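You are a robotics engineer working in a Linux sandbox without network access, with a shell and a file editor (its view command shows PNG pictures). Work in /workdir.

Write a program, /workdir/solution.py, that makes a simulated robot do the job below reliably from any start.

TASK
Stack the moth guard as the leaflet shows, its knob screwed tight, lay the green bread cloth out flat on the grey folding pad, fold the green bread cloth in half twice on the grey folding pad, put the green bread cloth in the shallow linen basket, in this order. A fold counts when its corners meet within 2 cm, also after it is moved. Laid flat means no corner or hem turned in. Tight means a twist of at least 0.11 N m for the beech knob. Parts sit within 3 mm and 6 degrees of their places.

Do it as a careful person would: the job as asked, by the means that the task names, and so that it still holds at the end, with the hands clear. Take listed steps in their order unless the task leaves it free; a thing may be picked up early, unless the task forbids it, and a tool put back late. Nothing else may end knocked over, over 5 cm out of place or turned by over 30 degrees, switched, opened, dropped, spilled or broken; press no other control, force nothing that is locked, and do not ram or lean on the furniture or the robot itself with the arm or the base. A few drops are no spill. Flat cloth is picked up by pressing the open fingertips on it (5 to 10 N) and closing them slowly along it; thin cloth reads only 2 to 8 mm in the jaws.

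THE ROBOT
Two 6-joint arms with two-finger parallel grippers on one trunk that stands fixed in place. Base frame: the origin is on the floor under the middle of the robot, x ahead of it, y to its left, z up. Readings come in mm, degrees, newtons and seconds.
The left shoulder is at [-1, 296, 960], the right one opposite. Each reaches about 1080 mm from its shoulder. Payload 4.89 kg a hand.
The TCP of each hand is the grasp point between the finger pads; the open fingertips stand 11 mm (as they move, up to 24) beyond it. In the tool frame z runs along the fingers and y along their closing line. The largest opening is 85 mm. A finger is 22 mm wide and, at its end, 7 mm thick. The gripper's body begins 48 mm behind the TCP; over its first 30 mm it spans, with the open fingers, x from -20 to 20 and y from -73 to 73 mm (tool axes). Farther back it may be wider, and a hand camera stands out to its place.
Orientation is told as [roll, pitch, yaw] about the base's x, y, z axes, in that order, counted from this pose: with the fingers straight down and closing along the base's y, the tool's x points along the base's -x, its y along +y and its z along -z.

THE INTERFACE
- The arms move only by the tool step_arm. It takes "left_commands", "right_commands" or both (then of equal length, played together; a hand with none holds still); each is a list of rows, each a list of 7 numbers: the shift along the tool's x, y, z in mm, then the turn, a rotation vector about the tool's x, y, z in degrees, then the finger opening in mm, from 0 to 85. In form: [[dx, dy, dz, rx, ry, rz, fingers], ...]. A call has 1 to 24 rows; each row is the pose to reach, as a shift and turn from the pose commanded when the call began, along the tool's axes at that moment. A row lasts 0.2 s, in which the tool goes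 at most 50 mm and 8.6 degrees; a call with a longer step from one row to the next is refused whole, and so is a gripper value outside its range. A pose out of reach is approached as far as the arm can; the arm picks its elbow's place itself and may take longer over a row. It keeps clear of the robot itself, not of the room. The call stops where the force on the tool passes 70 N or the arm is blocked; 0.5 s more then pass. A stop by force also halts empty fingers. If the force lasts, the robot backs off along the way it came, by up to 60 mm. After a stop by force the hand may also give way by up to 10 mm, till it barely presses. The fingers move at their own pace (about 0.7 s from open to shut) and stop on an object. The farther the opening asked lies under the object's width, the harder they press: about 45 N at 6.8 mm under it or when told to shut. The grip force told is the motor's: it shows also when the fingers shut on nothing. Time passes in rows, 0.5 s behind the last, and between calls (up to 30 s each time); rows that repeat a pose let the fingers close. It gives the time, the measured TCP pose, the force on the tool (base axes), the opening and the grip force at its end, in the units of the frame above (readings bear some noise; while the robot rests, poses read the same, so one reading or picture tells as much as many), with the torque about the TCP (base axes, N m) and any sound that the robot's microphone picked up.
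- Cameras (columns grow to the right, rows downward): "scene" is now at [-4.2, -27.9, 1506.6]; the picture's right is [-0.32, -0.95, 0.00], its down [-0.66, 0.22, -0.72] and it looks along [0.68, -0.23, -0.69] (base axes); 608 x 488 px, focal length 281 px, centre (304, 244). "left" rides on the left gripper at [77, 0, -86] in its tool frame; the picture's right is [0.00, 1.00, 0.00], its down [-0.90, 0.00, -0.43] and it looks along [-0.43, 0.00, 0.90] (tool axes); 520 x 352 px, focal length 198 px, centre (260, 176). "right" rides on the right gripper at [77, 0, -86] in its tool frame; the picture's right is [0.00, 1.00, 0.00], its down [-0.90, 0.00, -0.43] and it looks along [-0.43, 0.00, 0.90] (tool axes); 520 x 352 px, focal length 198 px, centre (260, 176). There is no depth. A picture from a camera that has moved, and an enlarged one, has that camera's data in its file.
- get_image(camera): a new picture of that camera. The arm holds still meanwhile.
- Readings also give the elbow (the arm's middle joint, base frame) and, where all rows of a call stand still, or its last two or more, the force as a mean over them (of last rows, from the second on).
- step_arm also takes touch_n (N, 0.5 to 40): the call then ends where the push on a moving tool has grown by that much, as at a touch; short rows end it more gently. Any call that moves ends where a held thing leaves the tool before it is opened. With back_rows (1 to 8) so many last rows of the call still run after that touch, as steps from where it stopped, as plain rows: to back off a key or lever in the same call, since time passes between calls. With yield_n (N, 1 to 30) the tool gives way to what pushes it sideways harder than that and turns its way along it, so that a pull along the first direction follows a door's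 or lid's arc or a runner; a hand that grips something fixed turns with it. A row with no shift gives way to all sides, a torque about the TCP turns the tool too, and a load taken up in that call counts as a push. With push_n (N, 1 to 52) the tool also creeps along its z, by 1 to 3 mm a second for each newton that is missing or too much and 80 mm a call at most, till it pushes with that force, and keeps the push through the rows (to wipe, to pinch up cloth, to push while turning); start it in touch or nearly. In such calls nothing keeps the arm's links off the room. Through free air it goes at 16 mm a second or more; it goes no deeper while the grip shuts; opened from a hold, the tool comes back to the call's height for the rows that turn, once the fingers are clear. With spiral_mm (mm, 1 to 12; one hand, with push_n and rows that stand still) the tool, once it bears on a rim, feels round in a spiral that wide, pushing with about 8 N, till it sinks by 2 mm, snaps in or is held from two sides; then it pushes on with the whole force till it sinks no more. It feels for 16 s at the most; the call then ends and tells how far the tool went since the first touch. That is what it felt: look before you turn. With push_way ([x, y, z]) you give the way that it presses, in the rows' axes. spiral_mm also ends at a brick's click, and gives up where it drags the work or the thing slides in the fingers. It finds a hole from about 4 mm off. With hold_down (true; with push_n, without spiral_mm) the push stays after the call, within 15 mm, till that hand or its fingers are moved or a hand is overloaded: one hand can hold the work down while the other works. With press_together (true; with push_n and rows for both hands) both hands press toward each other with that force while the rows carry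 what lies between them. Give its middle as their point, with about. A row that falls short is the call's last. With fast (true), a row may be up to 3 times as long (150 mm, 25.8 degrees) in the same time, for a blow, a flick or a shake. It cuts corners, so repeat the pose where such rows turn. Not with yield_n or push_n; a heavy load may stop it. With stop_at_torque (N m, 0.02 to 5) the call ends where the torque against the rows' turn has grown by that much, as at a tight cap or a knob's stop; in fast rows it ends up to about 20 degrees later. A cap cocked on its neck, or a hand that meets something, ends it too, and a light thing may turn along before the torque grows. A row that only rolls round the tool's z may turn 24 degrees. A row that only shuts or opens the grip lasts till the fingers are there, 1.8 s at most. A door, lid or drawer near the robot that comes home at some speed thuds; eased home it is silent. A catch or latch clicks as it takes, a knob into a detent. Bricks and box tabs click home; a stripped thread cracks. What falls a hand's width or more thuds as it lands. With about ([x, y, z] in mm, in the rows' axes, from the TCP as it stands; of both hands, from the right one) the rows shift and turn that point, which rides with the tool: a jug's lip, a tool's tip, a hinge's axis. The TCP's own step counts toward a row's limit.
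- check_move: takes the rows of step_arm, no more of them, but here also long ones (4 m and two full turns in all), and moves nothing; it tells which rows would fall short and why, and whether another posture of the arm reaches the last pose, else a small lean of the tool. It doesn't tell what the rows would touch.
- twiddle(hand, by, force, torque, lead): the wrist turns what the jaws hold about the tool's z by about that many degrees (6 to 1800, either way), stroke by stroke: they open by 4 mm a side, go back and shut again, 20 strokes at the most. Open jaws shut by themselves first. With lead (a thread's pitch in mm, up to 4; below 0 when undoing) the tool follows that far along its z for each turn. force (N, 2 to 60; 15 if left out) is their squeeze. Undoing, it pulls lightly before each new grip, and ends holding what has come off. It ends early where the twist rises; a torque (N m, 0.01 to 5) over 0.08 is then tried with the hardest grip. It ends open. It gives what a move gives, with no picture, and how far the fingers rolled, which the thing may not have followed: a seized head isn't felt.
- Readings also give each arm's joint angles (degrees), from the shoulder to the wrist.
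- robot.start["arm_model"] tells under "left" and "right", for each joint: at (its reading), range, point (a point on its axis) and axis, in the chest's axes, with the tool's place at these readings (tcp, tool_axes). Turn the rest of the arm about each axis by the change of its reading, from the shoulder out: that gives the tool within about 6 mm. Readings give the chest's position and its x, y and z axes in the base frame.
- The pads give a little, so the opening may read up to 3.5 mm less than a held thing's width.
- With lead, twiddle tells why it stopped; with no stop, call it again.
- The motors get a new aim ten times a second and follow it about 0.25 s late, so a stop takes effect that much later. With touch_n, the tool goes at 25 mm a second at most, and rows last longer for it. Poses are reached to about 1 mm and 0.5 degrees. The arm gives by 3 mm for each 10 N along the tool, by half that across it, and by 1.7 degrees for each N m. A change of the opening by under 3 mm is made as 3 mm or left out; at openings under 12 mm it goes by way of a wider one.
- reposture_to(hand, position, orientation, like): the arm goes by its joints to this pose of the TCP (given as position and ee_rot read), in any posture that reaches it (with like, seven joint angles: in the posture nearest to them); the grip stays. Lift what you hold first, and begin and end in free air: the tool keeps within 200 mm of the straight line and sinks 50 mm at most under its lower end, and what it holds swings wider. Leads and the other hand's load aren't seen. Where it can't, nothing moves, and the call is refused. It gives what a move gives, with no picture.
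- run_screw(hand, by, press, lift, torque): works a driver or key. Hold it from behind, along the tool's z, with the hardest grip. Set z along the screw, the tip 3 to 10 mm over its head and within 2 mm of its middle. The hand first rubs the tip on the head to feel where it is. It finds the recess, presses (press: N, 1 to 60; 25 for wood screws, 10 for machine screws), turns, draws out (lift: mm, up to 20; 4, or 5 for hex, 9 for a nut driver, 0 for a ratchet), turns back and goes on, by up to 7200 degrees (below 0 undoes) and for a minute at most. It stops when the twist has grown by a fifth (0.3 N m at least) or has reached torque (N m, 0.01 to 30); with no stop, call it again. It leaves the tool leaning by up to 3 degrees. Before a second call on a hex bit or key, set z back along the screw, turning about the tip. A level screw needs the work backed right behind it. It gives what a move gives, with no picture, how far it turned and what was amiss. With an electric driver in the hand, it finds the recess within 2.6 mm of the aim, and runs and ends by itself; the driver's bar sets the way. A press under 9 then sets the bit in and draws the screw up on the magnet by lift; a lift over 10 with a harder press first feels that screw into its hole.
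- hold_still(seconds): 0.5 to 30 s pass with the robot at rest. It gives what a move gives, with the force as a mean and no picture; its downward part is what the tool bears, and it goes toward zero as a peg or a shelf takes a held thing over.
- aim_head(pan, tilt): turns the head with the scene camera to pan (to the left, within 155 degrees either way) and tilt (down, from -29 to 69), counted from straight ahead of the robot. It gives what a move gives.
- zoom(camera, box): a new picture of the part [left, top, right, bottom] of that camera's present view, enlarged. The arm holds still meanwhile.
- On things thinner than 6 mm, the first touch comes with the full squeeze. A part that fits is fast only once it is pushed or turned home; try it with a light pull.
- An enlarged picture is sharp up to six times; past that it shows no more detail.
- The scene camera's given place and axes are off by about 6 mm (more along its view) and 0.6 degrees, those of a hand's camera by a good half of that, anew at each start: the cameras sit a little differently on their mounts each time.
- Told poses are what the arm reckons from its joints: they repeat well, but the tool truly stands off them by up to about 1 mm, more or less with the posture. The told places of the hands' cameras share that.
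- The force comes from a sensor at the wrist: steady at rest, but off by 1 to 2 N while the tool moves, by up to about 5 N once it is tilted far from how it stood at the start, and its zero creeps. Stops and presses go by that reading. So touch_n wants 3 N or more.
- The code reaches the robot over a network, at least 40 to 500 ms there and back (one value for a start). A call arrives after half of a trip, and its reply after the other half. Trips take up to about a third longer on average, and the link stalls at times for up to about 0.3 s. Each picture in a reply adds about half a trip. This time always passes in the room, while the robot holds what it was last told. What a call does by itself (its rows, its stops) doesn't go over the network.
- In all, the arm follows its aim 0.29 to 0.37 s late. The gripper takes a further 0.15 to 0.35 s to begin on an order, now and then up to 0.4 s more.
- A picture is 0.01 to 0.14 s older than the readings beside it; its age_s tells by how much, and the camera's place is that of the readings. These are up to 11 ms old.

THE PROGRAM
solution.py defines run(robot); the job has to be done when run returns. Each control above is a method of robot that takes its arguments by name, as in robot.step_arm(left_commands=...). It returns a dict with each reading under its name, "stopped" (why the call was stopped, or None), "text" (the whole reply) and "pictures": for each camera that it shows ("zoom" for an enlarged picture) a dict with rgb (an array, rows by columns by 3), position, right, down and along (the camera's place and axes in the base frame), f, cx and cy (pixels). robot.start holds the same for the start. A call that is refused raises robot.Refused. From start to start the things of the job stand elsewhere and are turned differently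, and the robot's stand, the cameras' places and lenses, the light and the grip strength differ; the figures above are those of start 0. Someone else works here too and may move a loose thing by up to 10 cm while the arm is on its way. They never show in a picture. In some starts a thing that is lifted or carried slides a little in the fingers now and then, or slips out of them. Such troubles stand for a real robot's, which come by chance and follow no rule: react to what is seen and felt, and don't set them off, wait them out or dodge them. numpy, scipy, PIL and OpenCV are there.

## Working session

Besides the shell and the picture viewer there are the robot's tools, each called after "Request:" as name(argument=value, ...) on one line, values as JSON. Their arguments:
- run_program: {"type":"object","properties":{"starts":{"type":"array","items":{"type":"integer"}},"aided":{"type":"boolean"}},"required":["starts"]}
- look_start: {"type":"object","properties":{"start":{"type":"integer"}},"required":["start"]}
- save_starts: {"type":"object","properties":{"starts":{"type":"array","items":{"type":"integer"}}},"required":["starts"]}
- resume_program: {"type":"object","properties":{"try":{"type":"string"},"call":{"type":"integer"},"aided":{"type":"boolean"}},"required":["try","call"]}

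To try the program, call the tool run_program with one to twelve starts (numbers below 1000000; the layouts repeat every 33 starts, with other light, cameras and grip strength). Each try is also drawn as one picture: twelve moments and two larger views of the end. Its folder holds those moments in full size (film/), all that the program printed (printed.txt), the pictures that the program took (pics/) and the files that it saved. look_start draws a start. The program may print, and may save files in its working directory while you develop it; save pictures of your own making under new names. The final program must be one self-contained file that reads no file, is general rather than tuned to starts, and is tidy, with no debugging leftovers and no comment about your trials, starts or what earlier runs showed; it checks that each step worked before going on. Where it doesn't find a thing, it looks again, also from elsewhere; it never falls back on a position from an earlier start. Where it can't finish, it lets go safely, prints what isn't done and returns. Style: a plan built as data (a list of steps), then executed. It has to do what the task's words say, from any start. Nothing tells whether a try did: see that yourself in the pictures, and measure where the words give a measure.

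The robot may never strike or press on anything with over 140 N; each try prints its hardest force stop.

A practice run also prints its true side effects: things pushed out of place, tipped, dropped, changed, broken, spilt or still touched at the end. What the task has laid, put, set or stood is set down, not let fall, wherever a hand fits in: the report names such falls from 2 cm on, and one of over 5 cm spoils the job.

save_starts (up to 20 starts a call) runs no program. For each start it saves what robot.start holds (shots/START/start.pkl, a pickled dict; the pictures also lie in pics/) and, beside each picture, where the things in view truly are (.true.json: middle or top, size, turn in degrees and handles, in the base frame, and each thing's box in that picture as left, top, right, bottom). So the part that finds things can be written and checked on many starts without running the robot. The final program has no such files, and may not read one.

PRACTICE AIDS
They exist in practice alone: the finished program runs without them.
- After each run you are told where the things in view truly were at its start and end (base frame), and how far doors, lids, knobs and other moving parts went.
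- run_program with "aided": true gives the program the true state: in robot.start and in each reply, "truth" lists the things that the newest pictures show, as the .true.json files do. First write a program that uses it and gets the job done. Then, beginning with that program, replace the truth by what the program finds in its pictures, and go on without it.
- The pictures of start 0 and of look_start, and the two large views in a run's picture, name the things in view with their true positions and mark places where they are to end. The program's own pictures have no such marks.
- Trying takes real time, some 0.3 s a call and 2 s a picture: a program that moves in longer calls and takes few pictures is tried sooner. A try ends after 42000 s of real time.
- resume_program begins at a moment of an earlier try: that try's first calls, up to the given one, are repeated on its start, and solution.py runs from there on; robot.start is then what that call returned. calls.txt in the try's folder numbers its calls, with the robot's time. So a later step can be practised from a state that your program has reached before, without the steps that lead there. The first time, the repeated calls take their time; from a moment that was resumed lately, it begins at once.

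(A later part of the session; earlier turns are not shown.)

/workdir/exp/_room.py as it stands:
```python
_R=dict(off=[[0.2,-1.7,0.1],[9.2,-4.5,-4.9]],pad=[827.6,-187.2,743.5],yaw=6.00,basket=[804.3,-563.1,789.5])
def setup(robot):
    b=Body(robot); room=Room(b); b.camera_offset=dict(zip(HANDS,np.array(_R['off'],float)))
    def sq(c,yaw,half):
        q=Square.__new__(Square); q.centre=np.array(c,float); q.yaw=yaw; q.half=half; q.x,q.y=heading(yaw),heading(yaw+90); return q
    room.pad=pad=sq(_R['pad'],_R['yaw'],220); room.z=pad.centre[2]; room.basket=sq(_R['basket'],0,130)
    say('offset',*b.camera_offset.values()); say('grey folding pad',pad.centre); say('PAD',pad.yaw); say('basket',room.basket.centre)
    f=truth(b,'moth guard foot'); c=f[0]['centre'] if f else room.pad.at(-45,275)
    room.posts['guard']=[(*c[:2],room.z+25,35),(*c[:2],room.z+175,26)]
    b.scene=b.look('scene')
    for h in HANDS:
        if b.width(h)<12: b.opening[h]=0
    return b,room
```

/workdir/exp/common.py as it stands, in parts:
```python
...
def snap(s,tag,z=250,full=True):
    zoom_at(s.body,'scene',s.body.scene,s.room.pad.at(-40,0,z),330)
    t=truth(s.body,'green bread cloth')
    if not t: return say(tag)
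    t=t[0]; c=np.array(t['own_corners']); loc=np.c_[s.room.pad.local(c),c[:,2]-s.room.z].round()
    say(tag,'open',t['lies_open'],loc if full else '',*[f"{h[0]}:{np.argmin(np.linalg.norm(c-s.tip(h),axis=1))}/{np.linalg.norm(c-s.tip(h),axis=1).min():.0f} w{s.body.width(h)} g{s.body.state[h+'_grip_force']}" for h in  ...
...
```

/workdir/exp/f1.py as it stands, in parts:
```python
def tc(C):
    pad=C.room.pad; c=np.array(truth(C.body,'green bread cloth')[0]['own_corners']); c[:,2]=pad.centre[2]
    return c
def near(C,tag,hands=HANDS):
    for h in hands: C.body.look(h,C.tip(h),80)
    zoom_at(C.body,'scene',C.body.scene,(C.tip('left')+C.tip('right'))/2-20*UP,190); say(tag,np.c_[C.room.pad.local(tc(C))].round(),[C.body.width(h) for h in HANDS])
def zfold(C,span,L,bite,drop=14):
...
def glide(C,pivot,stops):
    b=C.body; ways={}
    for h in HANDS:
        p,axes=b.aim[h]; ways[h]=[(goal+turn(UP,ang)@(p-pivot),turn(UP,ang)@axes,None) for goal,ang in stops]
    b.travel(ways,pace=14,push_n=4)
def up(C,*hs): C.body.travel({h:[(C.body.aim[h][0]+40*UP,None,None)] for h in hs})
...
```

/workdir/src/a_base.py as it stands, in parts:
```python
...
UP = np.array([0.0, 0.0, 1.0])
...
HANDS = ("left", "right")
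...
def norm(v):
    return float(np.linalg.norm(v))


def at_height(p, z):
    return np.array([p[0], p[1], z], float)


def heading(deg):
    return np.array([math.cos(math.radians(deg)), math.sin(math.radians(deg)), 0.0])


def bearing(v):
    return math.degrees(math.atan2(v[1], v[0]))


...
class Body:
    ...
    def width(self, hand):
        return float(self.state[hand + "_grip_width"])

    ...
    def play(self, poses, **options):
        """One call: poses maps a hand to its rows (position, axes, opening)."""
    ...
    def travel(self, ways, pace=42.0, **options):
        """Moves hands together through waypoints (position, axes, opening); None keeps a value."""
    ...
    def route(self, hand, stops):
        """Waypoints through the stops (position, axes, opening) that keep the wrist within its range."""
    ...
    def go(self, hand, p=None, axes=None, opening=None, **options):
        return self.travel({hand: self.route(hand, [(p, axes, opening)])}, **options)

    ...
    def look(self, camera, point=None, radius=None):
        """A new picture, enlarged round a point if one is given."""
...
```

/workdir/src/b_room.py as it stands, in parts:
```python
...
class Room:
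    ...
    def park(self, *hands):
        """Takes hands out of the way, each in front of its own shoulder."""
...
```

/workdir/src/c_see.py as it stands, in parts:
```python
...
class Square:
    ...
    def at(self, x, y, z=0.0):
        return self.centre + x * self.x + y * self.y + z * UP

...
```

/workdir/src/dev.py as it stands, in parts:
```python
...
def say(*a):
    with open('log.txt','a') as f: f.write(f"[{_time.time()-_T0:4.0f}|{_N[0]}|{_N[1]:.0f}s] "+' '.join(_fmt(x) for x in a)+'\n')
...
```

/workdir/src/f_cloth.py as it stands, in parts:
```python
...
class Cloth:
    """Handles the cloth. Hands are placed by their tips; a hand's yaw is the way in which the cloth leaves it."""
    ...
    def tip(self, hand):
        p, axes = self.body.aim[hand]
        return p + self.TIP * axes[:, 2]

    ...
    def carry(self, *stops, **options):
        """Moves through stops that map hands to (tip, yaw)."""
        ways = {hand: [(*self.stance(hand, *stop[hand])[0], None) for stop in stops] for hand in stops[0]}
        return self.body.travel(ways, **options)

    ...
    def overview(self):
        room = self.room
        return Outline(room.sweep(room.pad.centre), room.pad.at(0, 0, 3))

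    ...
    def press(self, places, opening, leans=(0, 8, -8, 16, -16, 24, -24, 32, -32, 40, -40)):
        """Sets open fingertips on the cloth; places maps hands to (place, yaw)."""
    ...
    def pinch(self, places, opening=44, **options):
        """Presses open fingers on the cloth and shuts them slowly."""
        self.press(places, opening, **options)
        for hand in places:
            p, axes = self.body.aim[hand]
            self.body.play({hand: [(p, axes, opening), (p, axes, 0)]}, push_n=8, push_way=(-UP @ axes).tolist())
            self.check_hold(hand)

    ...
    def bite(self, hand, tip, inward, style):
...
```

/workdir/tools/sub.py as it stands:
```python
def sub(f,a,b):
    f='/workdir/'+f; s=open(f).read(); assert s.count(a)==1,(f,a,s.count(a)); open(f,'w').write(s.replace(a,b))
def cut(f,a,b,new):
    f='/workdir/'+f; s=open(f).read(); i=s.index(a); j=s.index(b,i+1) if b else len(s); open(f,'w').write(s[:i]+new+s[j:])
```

```bash
cd /workdir && cat src/dev.py exp/common.py exp/f1.py exp/c2.py exp/g3.py tools/dev.sh tools/res.sh tools/mk.sh tools/logs.sh tools/sub.py
```

```text
# ---- dev helpers
import time as _time, json as _json
_T0=_time.time()
def _fmt(x):
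    if isinstance(x,(np.ndarray,list,tuple)):
        try: return str(np.round(np.array(x,float),1).tolist()).replace(' ','').replace('.0,',',').replace('.0]',']')
        except Exception: return str(x)
    if isinstance(x,(float,np.floating)): return f"{x:.2f}"
    return str(x)
def say(*a):
    with open('log.txt','a') as f: f.write(f"[{_time.time()-_T0:4.0f}|{_N[0]}|{_N[1]:.0f}s] "+' '.join(_fmt(x) for x in a)+'\n')
_N=[0,0.0]
_call=Body.call
def _logged(self,name,**kw):
    r=_call(self,name,**kw)
    _N[0]+=1; _N[1]=self.state.get('time_s',0)
    rec={'n':_N[0],'name':name,'opt':{k:v for k,v in kw.items() if 'commands' not in k}}
    rec.update({k:v for k,v in r.items() if k not in('pictures','text')})
    with open('calls.jsonl','a') as f: f.write(_json.dumps(rec,default=lambda o:np.asarray(o).tolist())+'\n')
    for t in {t['name'] for t in r.get('truth') or []}: _SEEN[t]=[x for x in r['truth'] if x['name']==t]
    for k,p in r['pictures'].items():
        nm=f"p{_N[0]:03d}_{kw.get('camera',k)[0]}{'z' if k=='zoom' else ''}"
        cv2.imwrite(nm+'.png',np.ascontiguousarray(p['rgb'][...,::-1]))
        meta={a:b for a,b in p.items() if a!='rgb'}; meta['truth']=r.get('truth'); meta['offset']=self.camera_offset.get(kw.get('camera')); meta['hand']=kw.get('camera'); meta['state']={a:b for a,b in self.state.items() if a.startswith(('left_','right_'))}
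        _json.dump(meta,open(nm+'.json','w'),default=lambda o:np.asarray(o).tolist())
    if r['stopped'] and 'asked' not in r['stopped']: say('STOP',name,r['stopped'][:150])
    for k,v in r.items():
        if 'out of reach' in k or 'itself' in k: say('SHORT',k[:30],str(v)[:110])
    return r
Body.call=_logged
_SEEN={}
def truth(b,name):
    t=[t for t in b.state.get('truth',[]) if t['name']==name]
    if t: _SEEN[name]=t
    return t or _SEEN.get(name,[])
def brief(b,h,tag=''):
    s=b.state
    say(tag,h[0],'p',s[h+'_position'],'F',s[h+'_wrist_force'],'w',s[h+'_grip_width'],'gf',s[h+'_grip_force'],[l[:70] for l in s['text'].split('\n') if not l.startswith(('left_','right_','chest','head','time_s','left joints','right joints','taken','stopped in','stops so'))])
def cloth(b,tag=''):
    for t in truth(b,'green bread cloth'):
        c=np.array(t['own_corners'])
        say(tag,'open',t['lies_open'],'top',t['top_z'],c,'sides',[int(norm(c[i]-c[(i+1)%4])) for i in range(4)])
        return c
def zoom_at(b,cam,ref,p,half):
    c=ref.pixel(p); h=ref.f*half/((np.array(p)-ref.position)@ref.axes[2]); asp=ref.size[0]/ref.size[1]
    box=[c[0]-h*asp,c[1]-h,c[0]+h*asp,c[1]+h]
    box=[float(np.clip(v,0,ref.size[i%2])) for i,v in enumerate(box)]
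    return Picture(b.call('zoom',camera=cam,box=box)['pictures']['zoom'])
def true_pad(b):
    f=truth(b,'moth guard foot')[0]; z0=f['foot_top_z'][0]-8.5
    p=truth(b,'grey folding pad')
    if p: return np.array(p[0]['top']),p[0]['yaw']+90
    t=truth(b,'moth guard board')[0]; yaw=t['yaw']+90
    return at_height(np.array(t['centre'])+heading(yaw)*45-heading(yaw+90)*346,z0),yaw
_init=Body.__init__
def _init2(self,robot):
    for h in HANDS:
        if h not in robot.start['pictures']: robot.start['pictures'][h]=robot.get_image(camera=h)['pictures'][h]
    _init(self,robot)
Body.__init__=_init2
def setup(robot):
    b=Body(robot); room=Room(b)
    for n in('grey folding pad','basket','moth guard foot','green bread cloth'): truth(b,n)
    room.calibrate(); say('offset',*b.camera_offset.values())
    room.survey()
    for n,q in(('grey folding pad',room.pad),('basket',room.basket)):
        t=truth(b,n); t=min(t,key=lambda t:norm(t['top']-q.centre)) if t else None
        say(n,q.centre,q.score,*([q.centre-t['top'],wrap(q.yaw-t['yaw'],90),2*q.half-t['size'][0]] if t else []))
    f=truth(b,'moth guard foot'); c=f[0]['centre'] if f else room.pad.at(-45,275)
    say('PAD',room.pad.yaw)
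    room.posts['guard']=[(*c[:2],room.z+25,35),(*c[:2],room.z+175,26)]
    b.scene=Picture(robot.start['pictures']['scene'])
    return b,room
def _wrapm(cls,name,after):
    f=getattr(cls,name)
    def g(self,*a,**k):
        r=f(self,*a,**k); after(self,r,*a); return r
    setattr(cls,name,g)
def snap(s,tag,z=250,full=True):
    zoom_at(s.body,'scene',s.body.scene,s.room.pad.at(-40,0,z),330)
    t=truth(s.body,'green bread cloth')
    if not t: return say(tag)
    t=t[0]; c=np.array(t['own_corners']); loc=np.c_[s.room.pad.local(c),c[:,2]-s.room.z].round()
    say(tag,'open',t['lies_open'],loc if full else '',*[f"{h[0]}:{np.argmin(np.linalg.norm(c-s.tip(h),axis=1))}/{np.linalg.norm(c-s.tip(h),axis=1).min():.0f} w{s.body.width(h)} g{s.body.state[h+'_grip_force']}" for h in HANDS if s.body.opening[h]==0])
_wrapm(Room,'sweep',lambda s,r,*a:say('SWEEP'))
def tc(C):
    pad=C.room.pad; c=np.array(truth(C.body,'green bread cloth')[0]['own_corners']); c[:,2]=pad.centre[2]
    return c
def near(C,tag,hands=HANDS):
    for h in hands: C.body.look(h,C.tip(h),80)
    zoom_at(C.body,'scene',C.body.scene,(C.tip('left')+C.tip('right'))/2-20*UP,190); say(tag,np.c_[C.room.pad.local(tc(C))].round(),[C.body.width(h) for h in HANDS])
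def zfold(C,span,L,bite,drop=14):
    pad=C.room.pad; yaw=pad.yaw; A=lambda x,z,y=0,yaw=pad.yaw:C.abreast(pad.at(x,y,z),span,yaw)
    C.carry(A(-210,100),A(-190,L-40),A(-200,L+10),A(-275,L+10),A(-275,L-110),pace=30); near(C,'hang',())
    C.carry(A(-180,L-110),A(-60,0.6*L),A(-5,0.47*L),A(-30,0.38*L),pace=22); near(C,'half')
    c=np.array(truth(C.body,'green bread cloth')[0]['own_corners']); c=c[np.argsort(c[:,2])[:2]]; c=c[np.argsort(-c[:,1])]
    x,y=pad.local(c.mean(0)); yaw=bearing(c[0]-c[1])-90
    if span<200: y+=89; yaw=pad.yaw
    C.carry(*(A(x+bite+a,z,y,yaw) for a,z in((0.22*L,0.3*L),(0.09*L,0.16*L),(0,drop))),pace=18); near(C,'down')
    C.release(*HANDS); near(C,'open')
def glide(C,pivot,stops):
    b=C.body; ways={}
    for h in HANDS:
        p,axes=b.aim[h]; ways[h]=[(goal+turn(UP,ang)@(p-pivot),turn(UP,ang)@axes,None) for goal,ang in stops]
    b.travel(ways,pace=14,push_n=4)
def up(C,*hs): C.body.travel({h:[(C.body.aim[h][0]+40*UP,None,None)] for h in hs})
def run(robot):
    b,room=setup(robot); C=Cloth(room); pad=room.pad
    C.slide('right',pad.at(80,0),pad.yaw,40*pad.x); snap(C,'slid',0)
    c=tc(C); idx=[np.argmax(c@heading(pad.yaw+a)) for a in (135,-135,45,-45)]; NL,NR,FL,FR=c[idx]
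    yaw=bearing(NL-NR+FL-FR)-90; e=heading(yaw); st=('square',38,-3)
    C.pinch({'left':C.bite('left',NL,yaw-45,st),'right':C.bite('right',NR,yaw+45,st)},st[1])
    near(C,'pinched')
    zfold(C,norm(C.tip('left')-C.tip('right'))-2,358,33)
    c=tc(C); Lh,Rh=c[idx[2]],c[idx[3]]; yaw=bearing(Lh-Rh)-90; mid=(Lh+Rh)/2+89*heading(yaw)
    C.press({h:(mid+s*125*heading(yaw+90),yaw) for h,s in C.SIDES.items()},60)
    glide(C,mid,[(pad.at(-238-60+89,0),pad.yaw-yaw)]); near(C,'iron',())
    mid=pad.at(-238-60+89,0); glide(C,mid,[(pad.at(-120,0),0)]); near(C,'ironed',())
    mid=pad.at(-120,0); glide(C,mid,[(pad.at(-120+90*min(1,1.6*t),0),90*t) for t in np.linspace(0.1,1,10)])
    up(C,*HANDS); room.park('left'); C.overview(); snap(C,'turned',0)
    c=tc(C); NR=(c[idx[2]]+c[idx[0]])/2; yaw=bearing(c[idx[3]]-c[idx[2]]); NL=NR+178*heading(yaw+90); st=('square',44,-4)
    C.pinch({'left':C.bite('left',NL,yaw-45,st),'right':C.bite('right',NR,yaw+45,st)},st[1])
    near(C,'pinched')
    zfold(C,norm(C.tip('left')-C.tip('right'))-2,358,36)
    mid=at_height(C.tip('left')+C.tip('right'),2*room.z)/2+55*pad.x
    room.park('left'); C.slide('right',mid,pad.yaw,pad.at(-238-60+89,0)-mid,85); snap(C,'iron',0)
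    b.go('right',b.aim['right'][0]+130*pad.x,pace=14,push_n=4); C.overview(); snap(C,'FOLD2',0)
_wrapm(Cloth,'take_lowest',lambda s,r,*a:snap(s,f'took {r:.0f}',350,False))
_wrapm(Cloth,'stretch',lambda s,r,*a:snap(s,f'stretch {r:.0f}',250,False))
_wrapm(Cloth,'lay',lambda s,r,*a:snap(s,'laid',50,False))
_wrapm(Cloth,'pinch',lambda s,r,*a:snap(s,'pinched',50,False))
_db=Cloth.draw_back
def _db2(s): snap(s,'hung',0); _db(s)
Cloth.draw_back=_db2
def tc(C):
    pad=C.room.pad; c=np.array(truth(C.body,'green bread cloth')[0]['own_corners']); c[:,2]=pad.centre[2]
    return c
def fold1(C,style):
    b,room,pad=C.body,C.room,C.room.pad
    c=tc(C); idx=[np.argmax(c@heading(pad.yaw+a)) for a in (135,-135,45,-45)]; NL,NR,FL,FR=c[idx]
    yaw=bearing(NL-NR+FL-FR)-90; e=heading(yaw)
    C.pinch({'left':C.bite('left',NL,yaw-45,style),'right':C.bite('right',NR,yaw+45,style)},style[1])
    span=norm(C.tip('left')-C.tip('right')); bite=style[1]+style[2]
    far=(FL+FR)/2; far=far-e*(pad.local(far)[0]+25)
    C.carry(C.abreast(far-290*e+70*UP,span,yaw),C.abreast(far-205*e+160*UP,span,yaw),pace=20); snap(C,'dragged',50)
    c=tc(C); far=c[idx[2:]].mean(0)
    C.carry(C.abreast(far-130*e+140*UP,span,yaw),pace=20)
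    for h,i in zip(HANDS,idx[2:]): b.look(h,c[i],70)
    c=tc(C); far=c[idx[2:]].mean(0); yaw=bearing(c[idx[2]]-c[idx[3]])-90; e=heading(yaw)
    C.carry(*(C.abreast(far-x*e+z*UP,span,yaw) for x,z in((75,90),(bite,35),(bite-10,12))),pace=16); snap(C,'down',50)
    for h,i in zip(HANDS,idx[2:]): b.look(h,c[i],70)
    C.release(*HANDS)
    for h,i in zip(HANDS,idx[2:]): b.look(h,c[i],70)
    room.park('left'); C.overview(); snap(C,'FOLD1',0)
    c=tc(C); R=(c[idx[1]]+c[idx[3]])/2; L=(c[idx[0]]+c[idx[2]])/2; u=unit(L-R); yaw=bearing(u)-90; e=heading(yaw)
    op,rim,ins=random.choice([44,56]),random.choice([-6,6]),random.choice([50,75]); say('fold2',op,rim,ins)
    C.pinch({'right':(R-ins*e+(op/2+rim)*u,yaw)},op); bite=op+rim
    far=L-ins*e-50*u
    C.carry({'right':(far-300*u+50*UP,yaw)},{'right':(far-205*u+150*UP,yaw)},pace=20); snap(C,'dragged',50); b.look('right')
    c=tc(C); far=(c[idx[0]]+c[idx[2]])/2-ins*e
    C.carry(*({'right':(far-x*u+z*UP,yaw)} for x,z in((130,135),(80,90),(bite,38),(bite-10,16))),pace=16); snap(C,'down',50)
    C.release('right'); C.overview(); snap(C,'FOLD2',0)
def run(robot):
    b,room=setup(robot); C=Cloth(room); pad=room.pad
    STY=[('square',36,6),('side',36,6),('across',40,8),('along',32,10)]
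    fresh=True; t0=_time.time()
    for it in range(6):
      if _time.time()-t0>1200: break
      try:
        style=random.choice(STY); say('STYLE',str(style),'fresh' if fresh else '')
        if fresh: C.spread(style)
        else:
            C.pinch({h:C.bite(h,*C.corner_toward(o,pad.yaw+135*s),style) for h,s in C.SIDES.items()},style[1]); C.lay_square()
        o=C.overview(); snap(C,'END',0); op=truth(b,'green bread cloth')[0]['lies_open']; fresh=op<0.55
        if op>0.94:
            style=random.choice(STY); say('FOLD',str(style)); fold1(C,style); break
      except Miss as e:
        say('MISS',str(e)[:60]); snap(C,'end')
        hs=[h for h in HANDS if C.holds(h)]
        try:
            if hs and C.tip(hs[0])[2]>room.z+40:
                if len(hs)>1: b.go('right',opening=60); room.park('right')
                C.carry({hs[0]:(pad.at(-60,0,400),0)},{hs[0]:(pad.at(-100,0,60),0)})
            C.release(*HANDS)
        except Miss as e: say('MISS2',str(e)[:60])
        room.park(*HANDS); o=C.overview(); fresh=truth(b,'green bread cloth')[0]['lies_open']<0.55
def _wrapm(cls,name,after):
    f=getattr(cls,name)
    def g(self,*a,**k):
        r=f(self,*a,**k); after(self,r,*a); return r
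    setattr(cls,name,g)
def _near(b,name,p):
    t=truth(b,name)
    return min(t,key=lambda t:norm((np.array(t.get('centre',t.get('top')))-p)[:2])) if t else None
def _cl(self,r,kind,c):
    t=_near(self.body,kind.name,c)
    if t: say('look',kind.name[-4:],None if r[0] is None else (r[0]-t['centre'])[:2],'tilt',t['tilt'],r[1])
def _rod(self,r,*a):
    t=truth(self.body,'moth guard foot')[0]; say('rod',(self.rod-t['centre'])[:2],'tip',self.tip-t['foot_top_z'][1],'tilt',t['tilt'],_PL[-1])
def _scan(self,r,*a):
    t=truth(self.body,'moth guard foot')[0]; say('scan',a,(self.rod-t['centre'])[:2],' '.join(f"{p.kind.name[-4]}{p.score:.2f}" for p in self.loose))
_PL=[0]; _ur=upright_rod
def upright_rod(*a):
    r=_ur(*a); _PL.append(float(r[1])); return r
_wrapm(Guard,'close_look',_cl); _wrapm(Guard,'sight_rod',_rod); _wrapm(Guard,'scan',_scan)
_wrapm(Guard,'grasp',lambda s,r,k,*a:say('grasp',r[2]-s.room.z,s.body.width('left')-2*k.radius*s.scale))
def run(robot):
    b=Body(robot); room=Room(b); order=[RING,CAPSULE]*3+[RING]; G=Guard(room,order)
    for n in('grey folding pad','basket','moth guard foot'): truth(b,n)
    try:
        room.survey()
        for n,q in(('grey folding pad',room.pad),('basket',room.basket)):
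            t=_near(b,n,q.centre)
            say(n,q.score,*([q.centre-t['top'],wrap(q.yaw-t['yaw'],90),2*q.half-t['size'][0]] if t else []))
        for k in order:
            G.thread(k); say('top',G.top-G.base)
        G.screw_knob()
        b.look('left'); say('knob on',truth(b,'beech knob')[0]['foot_top_z'][0]-truth(b,'moth guard foot')[0]['foot_top_z'][1],np.array(truth(b,'beech knob')[0]['centre'])-truth(b,'moth guard foot')[0]['centre'])
        zoom_at(b,'scene',Picture(robot.start['pictures']['scene']),at_height(G.rod,G.top-50),170)
    except Miss as e:
        say('MISS',e)
#!/bin/bash
cd /workdir; tools/mk.sh src/a_base.py src/c_see.py src/d_outline.py src/b_room.py src/e_guard.py src/f_cloth.py src/dev.py exp/common.py "$@"; date
#!/bin/bash
# res.sh rundir exp/X.py : dev build with the room of an earlier try
cd /workdir; python3 - $1 <<'P' > exp/_room.py
import sys,re
L=open(f'runs/{sys.argv[1]}/log.txt').read()
g=lambda p:re.search(p,L).group(1)
print("_R=dict(off=[%s],pad=%s,yaw=%s,basket=%s)"%(g(r'offset (.*)').replace(' ',','),g(r'grey folding pad (\[.*?\])'),g(r'PAD (\S+)'),g(r'basket (\[.*?\])')))
print('''def setup(robot):
    b=Body(robot); room=Room(b); b.camera_offset=dict(zip(HANDS,np.array(_R['off'],float)))
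    def sq(c,yaw,half):
        q=Square.__new__(Square); q.centre=np.array(c,float); q.yaw=yaw; q.half=half; q.x,q.y=heading(yaw),heading(yaw+90); return q
    room.pad=pad=sq(_R['pad'],_R['yaw'],220); room.z=pad.centre[2]; room.basket=sq(_R['basket'],0,130)
    say('offset',*b.camera_offset.values()); say('grey folding pad',pad.centre); say('PAD',pad.yaw); say('basket',room.basket.centre)
    f=truth(b,'moth guard foot'); c=f[0]['centre'] if f else room.pad.at(-45,275)
    room.posts['guard']=[(*c[:2],room.z+25,35),(*c[:2],room.z+175,26)]
    b.scene=b.look('scene')
    for h in HANDS:
        if b.width(h)<12: b.opening[h]=0
    return b,room''')
P
tools/dev.sh exp/_room.py "${@:2}"
#!/bin/bash
# usage: mk.sh file...   (concatenates into solution.py)
cd /workdir; cat "$@" > solution.py; python3 -m py_compile solution.py
#!/bin/bash
cd /workdir; r=$1; shift; date
for d in runs/${r}_start*; do echo "== ${d##*start}"; grep -v "SWEEP\|offset\|folding pad\|basket \[\|PAD\|STOP${1:+\|$1}" $d/log.txt | sed 's/^\[ *[0-9]*|\([0-9]*\)|[0-9]*s\]/\1/; s/ open / /' | cut -c1-170; tail -1 $d/log.txt | cut -d']' -f1; done
def sub(f,a,b):
    f='/workdir/'+f; s=open(f).read(); assert s.count(a)==1,(f,a,s.count(a)); open(f,'w').write(s.replace(a,b))
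def cut(f,a,b,new):
    f='/workdir/'+f; s=open(f).read(); i=s.index(a); j=s.index(b,i+1) if b else len(s); open(f,'w').write(s[:i]+new+s[j:])
```

```bash
cd /workdir && python3 - <<'P'
import sys; sys.path.insert(0,'tools')
from sub import *
sub('exp/f1.py',"C.carry(A(-180,L-110),A(-60,0.6*L),A(-5,0.47*L),A(-30,0.38*L),pace=22); near(C,'half')","C.carry(A(-180,L-110),A(-40,0.62*L),A(45,0.48*L),A(15,0.38*L),pace=22); near(C,'half')")
cut('exp/f1.py',"    glide(C,mid,[(pad.at(-238-60+89,0)",None,'''    poses={h:b.aim[h] for h in HANDS}; T=pad.yaw+70-yaw
    glide(C,mid,[(mid+min(1,1.6*t)*(pad.at(-30,0)-mid),T*t) for t in np.linspace(0.1,1,10)])
    up(C,*HANDS); b.travel({h:[(poses[h][0]+150*UP,poses[h][1],None)] for h in HANDS}); room.park('left'); C.overview(); snap(C,'turned',0)
    c=tc(C); NR=(c[idx[2]]+c[idx[0]])/2; yaw=bearing(c[idx[3]]-c[idx[2]]); NL=NR+178*heading(yaw+90); st=('square',44,-4)
    C.pinch({'left':C.bite('left',NL,yaw-45,st),'right':C.bite('right',NR,yaw+45,st)},st[1])
    near(C,'pinched')
    zfold(C,norm(C.tip('left')-C.tip('right'))-2,358,36)
    room.park('left'); C.overview(); snap(C,'FOLD2',0)
''')
P
cat tools/tops.py tools/mont.py tools/lib.py; tools/res.sh 019_start12 exp/f1.py
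```

```text
import sys; sys.path.insert(0,'/workdir/tools')
from lib import *
g=load('a_base.py','c_see.py','d_outline.py'); globals().update(g)
# tops.py cols scale files...
ims=[]
fs=[]
for a in sys.argv[3:]:
    if os.path.isdir(a):
        fs+=[f"{a}/p{int(l.split('|')[1]):03d}_rz.png" for l in open(a+'/log.txt') if 'SWEEP' in l]
    else: fs.append(a)
for f in fs:
    d=os.path.dirname(f); n=int(os.path.basename(f)[1:4]); p=[pic(g,f'{d}/p{k:03d}_rz.png') for k in (n-2,n)]
    import re
    c=np.array(eval(re.search(r'grey folding pad (\[.*?\])',open(d+'/log.txt').read()).group(1)))
    o=Outline(p,c+[0,0,5]); im=o.plan.rgb.copy()
    P=lambda q:tuple(np.rint(q-o.plan.origin).astype(int).tolist())
    if o.area>3000:
        for q,h in list(zip(o.rim,o.hem))[::2]: cv2.circle(im,P(q),1,(255,0,0) if h>0.035 else (0,0,255),-1)
        for k in o.corners: cv2.circle(im,P(k.tip),9,(255,255,0),2)
    im=np.ascontiguousarray(im.transpose(1,0,2)[::-1,::-1][60:-60,60:-60])
    ims.append(label(cv2.resize(im,None,fx=float(sys.argv[2]),fy=float(sys.argv[2]),interpolation=cv2.INTER_AREA),d.split('start')[1]+' '+os.path.basename(f)[1:4]))
tile(ims,int(sys.argv[1]))
import sys,glob,cv2,numpy as np,os
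# mont.py cols width files...
cols=int(sys.argv[1]); w=int(sys.argv[2]); fs=sys.argv[3:]
ims=[]
h=int(w*0.8)
for f in fs:
    im=cv2.imread(f); s=min(w/im.shape[1],h/im.shape[0]); im=cv2.resize(im,None,fx=s,fy=s,interpolation=cv2.INTER_AREA)
    o=np.zeros((h,w,3),np.uint8); o[:im.shape[0],:im.shape[1]]=im[:h,:w]
    t=os.path.basename(f)[:-4]
    cv2.putText(o,t,(3,14),0,0.45,(0,0,0),3); cv2.putText(o,t,(3,14),0,0.45,(0,255,255),1)
    ims.append(o)
while len(ims)%cols: ims.append(ims[0]*0)
cv2.imwrite('/workdir/view/a.png',np.vstack([np.hstack(ims[i:i+cols]) for i in range(0,len(ims),cols)]))
import json,glob,os,sys,pickle
import numpy as np, cv2
def load(*parts):
    g={}
    for p in parts: exec(compile(open('/workdir/src/'+p).read(),p,'exec'),g)
    return g
def pic(g,f):
    m=json.load(open(f[:-4]+'.json')); m['rgb']=cv2.imread(f)[...,::-1]
    p=g['Picture'](m); p.meta=m
    if m.get('offset') is not None:
        st=m['state']; h=m['hand']; ax=g['Rotation'].from_euler('xyz',st[h+'_ee_rot'],degrees=True).as_matrix()@g['FINGERS_DOWN']
        p.position=p.position+ax@m['offset']; p.hide_hand(np.array(st[h+'_position']),ax,st[h+'_grip_width'])
    return p
def tile(ims,cols,out='/workdir/view/a.png',scale=1):
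    ims=[i if i.ndim==3 else np.dstack([i]*3) for i in ims]
    h=max(i.shape[0] for i in ims); w=max(i.shape[1] for i in ims)
    ims=[np.pad(i,((0,h-i.shape[0]),(0,w-i.shape[1]),(0,0))) for i in ims]
    while len(ims)%cols: ims.append(ims[0]*0)
    im=np.vstack([np.hstack(ims[i:i+cols]) for i in range(0,len(ims),cols)]).astype(np.uint8)
    if scale!=1: im=cv2.resize(im,None,fx=scale,fy=scale,interpolation=cv2.INTER_AREA)
    cv2.imwrite(out,im[...,::-1])
def label(im,t,y=14):
    cv2.putText(im,t,(3,y),0,0.45,(0,0,0),3); cv2.putText(im,t,(3,y),0,0.45,(255,255,0),1); return im
def things(s):
    T={}
    for c in ['scene','left','right']:
        for x in json.load(open(f'/workdir/shots/{s%33}/pics/000_{c}.true.json'))['things']:
            T[(x['name'],tuple(x.get('centre',x.get('top'))))]=x
    o={}
    for k,x in T.items(): o.setdefault(k[0],[]).append(x)
    return o
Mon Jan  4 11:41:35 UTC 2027
```

Request:
resume_program(try="019_start12", call=102, aided=true)

```text
start 12: the program ran to its end; ended at 312 s after 71 calls; force stops 0; side effects: none; picture: runs/024_start12/film.png
truly, at the start (base frame, mm): moth guard foot middle [800.0, 90.0, 821.0], turned 15.0 degrees; cedar ring middle [627.0, 226.0, 758.0], turned -84.0 degrees; lavender capsule middle [785.0, 207.0, 762.0], turned -174.0 degrees; cedar ring middle [634.0, 146.0, 758.0], turned -84.0 degrees; lavender capsule middle [860.0, 249.0, 762.0], turned -84.0 degrees; cedar ring middle [706.0, 234.0, 758.0], turned -84.0 degrees; lavender capsule middle [897.0, 163.0, 762.0], turned -91.0 degrees; cedar ring middle [597.0, 65.0, 755.0], turned -109.0 degrees; beech knob middle [887.0, 79.0, 763.0], turned 101.0 degrees; green bread cloth middle [745.0, -182.0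, 772.0], its own corners [[836.0, -133.0, 749.0], [761.0, -247.0, 744.0], [649.0, -241.0, 744.0], [786.0, -118.0, 767.0]], 20% lying open; grey folding pad top [826.0, -188.0, 743.0], turned -84.0 degrees; basket top [805.0, -564.0, 748.0], turned -88.0 degrees; moth guard board middle [751.0, 157.0, 747.0], turned -84.0 degrees; shallow linen basket middle [805.0, -564.0, 767.0], turned -88.0 degrees
truly, at the end (base frame, mm): moth guard foot middle [800.0, 90.0, 821.0], turned 15.0 degrees; cedar ring middle [627.0, 226.0, 758.0], turned -84.0 degrees; lavender capsule middle [785.0, 207.0, 762.0], turned -174.0 degrees; cedar ring middle [634.0, 146.0, 758.0], turned -84.0 degrees; lavender capsule middle [860.0, 249.0, 762.0], turned -84.0 degrees; cedar ring middle [706.0, 234.0, 758.0], turned -84.0 degrees; lavender capsule middle [897.0, 163.0, 762.0], turned -91.0 degrees; cedar ring middle [597.0, 65.0, 755.0], turned -109.0 degrees; beech knob middle [887.0, 79.0, 763.0], turned 101.0 degrees; green bread cloth middle [789.0, -97.0, 755.0], its own corners [[825.0, -100.0, 760.0], [797.0, -147.0, 750.0], [711.0, -256.0, 747.0], [717.0, -150.0, 744.0]], 30% lying open; grey folding pad top [826.0, -188.0, 743.0], turned -84.0 degrees; basket top [805.0, -564.0, 748.0], turned -88.0 degrees; moth guard leaflet middle [1127.0, -154.0, 876.0], turned -74.0 degrees
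```

```bash
cd /workdir && tools/logs.sh 024; tools/mont.py 5 300 runs/024_start12/p*_sz.png 2>/dev/null || python3 tools/mont.py 5 300 runs/024_start12/p*_sz.png
```

```text
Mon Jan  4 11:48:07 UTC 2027
== 12
5 slid 0.98 [[156,176,0],[-206,186,2],[-222,-162,0],[138,-182,14]]
14 pinched [[137,182],[-189,182],[-205,-161],[123,-179]] [2.4,2.4]
16 hang [[-279,184],[-276,170],[-274,-172],[-269,-173]] [2.4,2.4]
20 half [[-198,179],[14,170],[15,-171],[-188,-180]] [2.4,2.4]
24 down [[-197,178],[-165,170],[-155,-171],[-188,-180]] [2.4,2.4]
28 [[-197,179],[-190,171],[-173,-172],[-188,-180]] [40.3,40.3]
40 turned 0.51 [[-229,-22,0],[-220,-18,2],[106,-129,4],[109,-146,0]]
49 pinched [[-205,-21],[-206,-19],[93,-118],[97,-137]] [6,2.4]
51 hang [[-240,54],[-275,-84],[-317,-26],[-180,61]] [3.6,2.4]
55 half [[-4,31],[15,-82],[-181,-46],[-111,44]] [3.6,2.4]
59 down [[-3,87],[-23,45],[-125,-55],[-106,49]] [3.6,2.4]
63 [[7,87],[-26,43],[-123,-56],[-106,49]] [40.3,40.3]
69 FOLD2 0.30 [[7,87,16],[-26,43,6],[-123,-56,4],[-106,49,0]]
[ 362|69|311s
```

View /workdir/view/a.png

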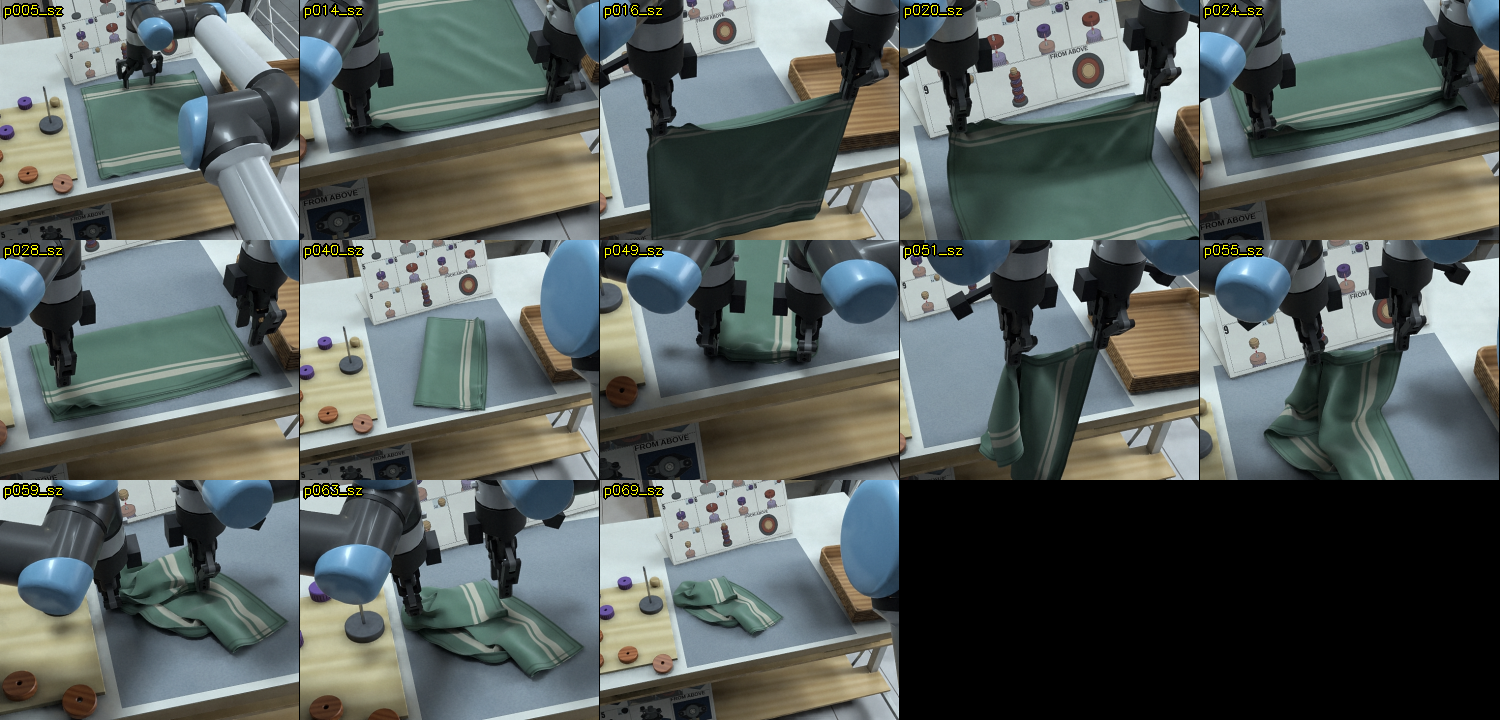

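```bash
cd /workdir; python3 tools/mont.py 3 480 runs/024_start12/p0{22,23,26,27,47,48}_?z.png; cat tools/calls.py; python3 tools/calls.py runs/024_start12 41 46; head -3 runs/024_start12/calls.txt; grep -n "" runs/024_start12/calls.txt | sed -n '138,150p' | cut -c1-100
```

```text
import sys,json
d=sys.argv[1]; lo=int(sys.argv[2]) if len(sys.argv)>2 else 0; hi=int(sys.argv[3]) if len(sys.argv)>3 else 9999
for l in open(d+'/calls.jsonl'):
    r=json.loads(l)
    if not lo<=r['n']<=hi: continue
    ex={k[:110]:str(v)[:160] for k,v in r.items() if not k.startswith(('left_','right_','chest','head','time_s','left joints','right joints','taken','truth','opt','name','stopped')) and k!='n' and 'times;' not in k}
    if len(sys.argv)<=2 and not ex: continue
    print(r['n'],r['name'],r.get('time_s'),r['opt'] if r['name']!='zoom' else '',ex or '',r.get('stopped') or '',*[f"{h[0]}:{r[h+'_position']} {r[h+'_ee_rot']} F{r[h+'_wrist_force']} w{r[h+'_grip_width']} g{r[h+'_grip_force']}".replace(', ',',') for h in('left','right') if h+'_position' in r and len(sys.argv)>2 and (len(sys.argv)<5 or sys.argv[4]==h[0])])
41 step_arm 266.2 {}   l:[623.1,28.1,986.5] [-0.3,0.0,-84.4] F[0.5,-0.3,-0.2] w43.9 g0.0 r:[722.7,-201.9,1041.1] [-3.4,-4.5,43.9] F[0.2,0.3,0.4] w43.9 g0.0
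42 step_arm 269.5 {}   l:[664.5,-76.5,788.1] [0.0,0.2,-104.0] F[0.2,-0.2,0.3] w43.9 g0.0 r:[627.6,-219.6,790.9] [0.0,0.3,75.8] F[-0.3,0.3,0.5] w43.9 g0.0
43 step_arm 271.7 {'touch_n': 4}  stopped in row 8 (left hand): the force on the tool changed by as much as was asked; the commanded pose now lies on the row's line, as far along as the tool got l:[664.6,-76.7,767.5] [0.0,0.1,-104.0] F[-0.1,-0.2,1.4] w43.9 g0.2 r:[627.6,-220.1,791.0] [0.0,0.3,75.8] F[-0.4,0.0,0.4] w43.9 g0.1
44 step_arm 274.0 {'touch_n': 4}  stopped in row 8 (right hand): the force on the tool changed by as much as was asked; the commanded pose now lies on the row's line, as far along as the tool got l:[664.5,-76.7,767.7] [0.0,0.2,-104.0] F[0.0,0.0,0.7] w43.9 g0.0 r:[628.2,-220.0,768.4] [0.0,0.3,75.8] F[-0.6,0.0,1.9] w44.4 g0.0
45 step_arm 279.9 {'push_n': 8, 'push_way': [-0.0017453283658983088, -1.0842021724855044e-19, 0.9999984769132877]}   l:[664.7,-77.3,769.0] [0.3,0.0,-104.1] F[0.6,-1.7,7.7] w6.5 g11.6 r:[628.2,-219.9,768.4] [0.0,0.2,75.8] F[-0.2,0.5,1.6] w44.4 g0.1
46 step_arm 283.2 {'push_n': 8, 'push_way': [-0.0052359638314195805, 0.0, 0.999986292247427]}   l:[664.4,-77.3,769.1] [0.3,0.0,-104.1] F[0.3,-1.2,7.6] w6.0 g11.3 r:[628.0,-219.3,770.3] [-0.1,0.2,75.9] F[-2.0,2.3,9.3] w2.4 g18.9
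1 3.1 s step_arm
2 4.8 s step_arm
3 4.9 s get_image
138:138 252.5 s step_arm
139:139 256.9 s step_arm
140:140 259.9 s step_arm
141:141 260.0 s zoom
142:142 262.3 s step_arm
143:143 262.4 s zoom
144:144 262.6 s zoom
145:145 266.2 s step_arm
146:146 269.5 s step_arm
147:147 271.7 s step_arm
148:148 274.0 s step_arm
149:149 279.9 s step_arm
150:150 283.2 s step_arm
```

View /workdir/view/a.png

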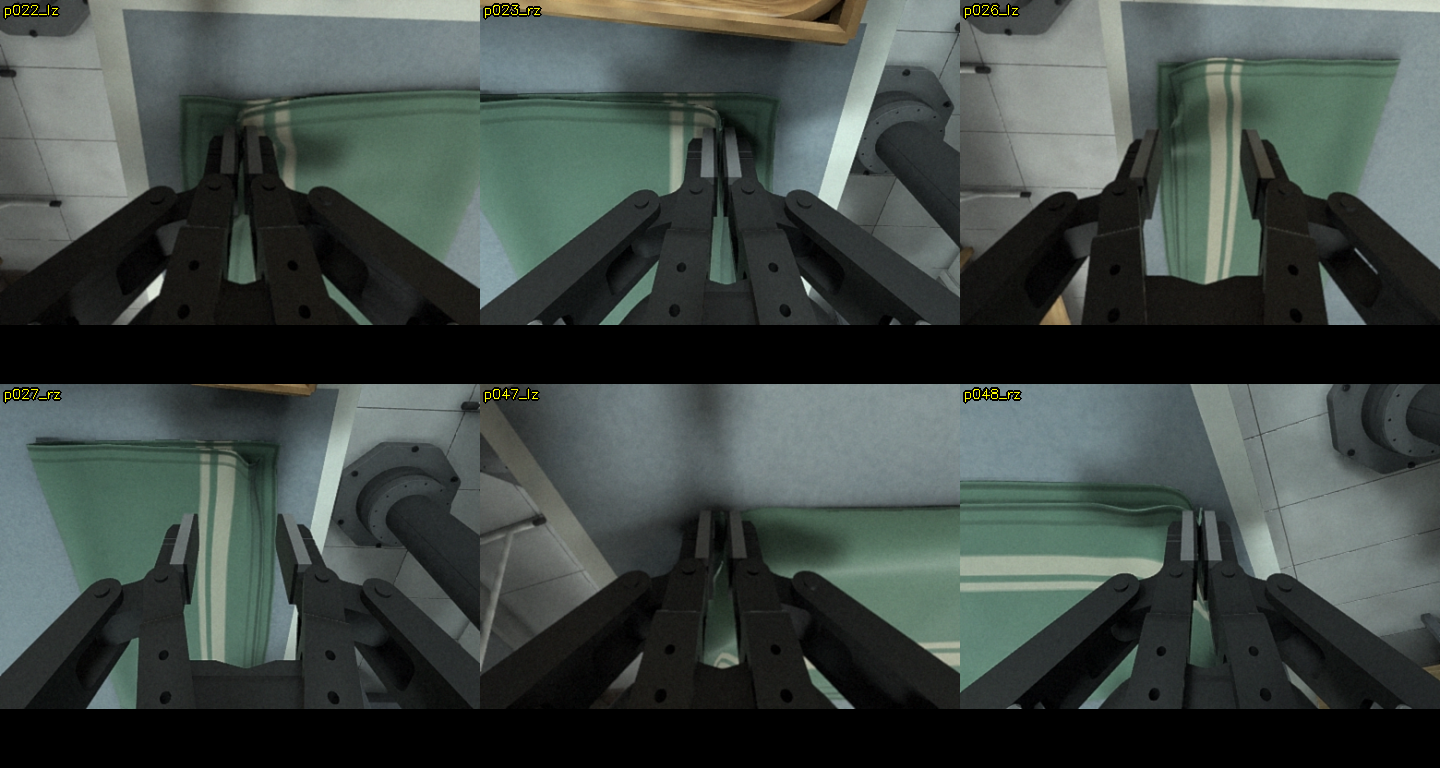

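```bash
cd /workdir && python3 - <<'P'
s=open('exp/f1.py').read()
open('exp/fc.py','w').write(s[:s.index('def run(')])
P
cat > exp/f2.py <<'P'
def run(robot):
    b,room=setup(robot); C=Cloth(room); pad=room.pad
    snap(C,'start',0)
    for op,F,rows,ins,t in [(60,8,1,28,.5),(75,8,1,28,.5),(60,5,1,28,.5),(60,12,1,28,.5),(48,8,1,28,.5),(60,8,5,28,.5),(75,8,1,40,.42),(60,8,1,40,.58),(85,8,1,28,.35),(60,8,1,28,.65),(60,8,1,28,.12),(60,8,1,28,.93)]:
      try:
        c=tc(C); a,z=c[0],c[3]; yaw=bearing(z-a); p0=a+t*(z-a)+ins*heading(yaw+90)
        room.over=lambda h,p,axes,o: [(at_height(b.aim[h][0],max(b.aim[h][0][2],room.z+55)),None,None)]+b.route(h,[(p+10*UP,axes,o),(p-10*UP,None,None)])
        C.press({'right':(p0,yaw+90)},op)
        p,axes=b.aim['right']; t0=b.state['time_s']
        b.play({'right':[(p,axes,float(o)) for o in np.linspace(op,0,rows+1)]},push_n=F); dt=b.state['time_s']-t0; w=b.width('right'); g=b.state['right_grip_force']
        b.go('right',b.aim['right'][0]+12*UP)
        b.look('right',C.tip('right'),120)
        d=(tc(C)-c)@heading(yaw)
        say(op,F,rows,ins,t,'w',w,b.width('right'),'g',g,b.state['right_grip_force'],'dt',dt,d.round())
        b.travel({'right':[(p+7*UP,None,None),(p+4*UP,None,12),(p+3*UP,None,op/2),(p+1*UP,None,op),(None,None,None)]})
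        b.go('right',b.aim['right'][0]+30*UP); b.look('right',C.tip('right'),120)
        say('   back',((tc(C)-c)@heading(yaw)).round())
      except Miss as e: say('MISS',str(e)[:50])
P
tools/res.sh 019_start12 exp/fc.py exp/f2.py
```

```text
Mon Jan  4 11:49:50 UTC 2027
```

Request:
resume_program(try="024_start12", call=144, aided=true)

```text
start 12: the program ran to its end; ended at 416 s after 100 calls; force stops 0; side effects: none; picture: runs/025_start12/film.png
truly, at the start (base frame, mm): moth guard foot middle [800.0, 90.0, 821.0], turned 15.0 degrees; cedar ring middle [627.0, 226.0, 758.0], turned -84.0 degrees; lavender capsule middle [785.0, 207.0, 762.0], turned -174.0 degrees; cedar ring middle [634.0, 146.0, 758.0], turned -84.0 degrees; lavender capsule middle [860.0, 249.0, 762.0], turned -84.0 degrees; cedar ring middle [706.0, 234.0, 758.0], turned -84.0 degrees; lavender capsule middle [897.0, 163.0, 762.0], turned -91.0 degrees; cedar ring middle [597.0, 65.0, 755.0], turned -109.0 degrees; beech knob middle [887.0, 79.0, 763.0], turned 101.0 degrees; green bread cloth middle [745.0, -182.0, 772.0], its own corners [[836.0, -133.0, 749.0], [761.0, -247.0, 744.0], [649.0, -241.0, 744.0], [786.0, -118.0, 767.0]], 20% lying open; grey folding pad top [826.0, -188.0, 743.0], turned -84.0 degrees; basket top [805.0, -564.0, 748.0], turned -88.0 degrees; moth guard board middle [751.0, 157.0, 747.0], turned -84.0 degrees; shallow linen basket middle [805.0, -564.0, 767.0], turned -88.0 degrees
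truly, at the end (base frame, mm): moth guard foot middle [800.0, 90.0, 821.0], turned 15.0 degrees; cedar ring middle [627.0, 226.0, 758.0], turned -84.0 degrees; lavender capsule middle [785.0, 207.0, 762.0], turned -174.0 degrees; cedar ring middle [634.0, 146.0, 758.0], turned -84.0 degrees; lavender capsule middle [860.0, 249.0, 762.0], turned -84.0 degrees; cedar ring middle [706.0, 234.0, 758.0], turned -84.0 degrees; lavender capsule middle [897.0, 163.0, 762.0], turned -91.0 degrees; cedar ring middle [597.0, 65.0, 755.0], turned -109.0 degrees; beech knob middle [887.0, 79.0, 763.0], turned 101.0 degrees; green bread cloth middle [800.0, -232.0, 749.0], its own corners [[662.0, -312.0, 744.0], [664.0, -306.0, 746.0], [887.0, -369.0, 755.0], [892.0, -350.0, 744.0]], 43% lying open; grey folding pad top [826.0, -188.0, 743.0], turned -84.0 degrees; shallow linen basket middle [805.0, -564.0, 767.0], turned -88.0 degrees; moth guard leaflet middle [1127.0, -154.0, 876.0], turned -74.0 degrees
```

```bash
cd /workdir && tools/logs.sh 025; python3 tools/mont.py 6 250 runs/025_start12/p*_rz.png
```

```text
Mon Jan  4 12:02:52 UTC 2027
== 12
2 start 0.51 [[-229,-22,0],[-220,-18,2],[106,-129,4],[109,-146,0]]
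7 60 8 1 28 0.50 w 12.70 12.70 g 29.60 29.70 dt 3.10 [28,27,-27,-25]
10    back [19,19,-19,-17]
15 75 8 1 28 0.50 w 12.50 13.90 g 27.50 26.20 dt 4.00 [29,28,-32,-27]
18    back [1,0,-6,-1]
23 60 5 1 28 0.50 w 5.30 5.30 g 6.40 6.30 dt 5.90 [25,24,-26,-27]
26    back [5,5,-2,-2]
31 60 12 1 28 0.50 w 5.30 5.30 g 5.80 4.90 dt 5.90 [28,27,-35,-26]
34    back [25,23,-16,-12]
39 48 8 1 28 0.50 w 3.60 3.60 g 29.30 29.40 dt 3.30 [20,20,-18,-22]
42    back [15,15,-5,-11]
47 60 8 5 28 0.50 w 4.30 4.10 g 9.40 7.20 dt 8.60 [29,29,-38,-42]
50    back [25,22,-11,-16]
55 75 8 1 40 0.42 w 6.70 6.70 g 22.90 23.00 dt 3.70 [43,47,-47,-39]
58    back [6,7,-5,2]
63 60 8 1 40 0.58 w 5.50 3.60 g 5.20 29.90 dt 5.90 [20,15,-26,-22]
66    back [-7,-11,9,13]
71 85 8 1 28 0.35 w 4.80 4.10 g 5.00 4.00 dt 6.00 [42,36,-47,-38]
74    back [3,2,-3,1]
79 60 8 1 28 0.65 w 4.10 4.10 g 29.80 29.60 dt 3.00 [0,0,-30,-28]
82    back [0,0,-0,4]
87 60 8 1 28 0.12 w 5.50 3.60 g 4.30 29.80 dt 6.00 [14,14,4,2]
90    back [-12,-10,4,2]
95 60 8 1 28 0.93 w 11.30 10.80 g 26.20 24.80 dt 3.90 [-2,-3,9,-14]
98    back [-2,-3,12,-13]
[ 753|98|416s
```

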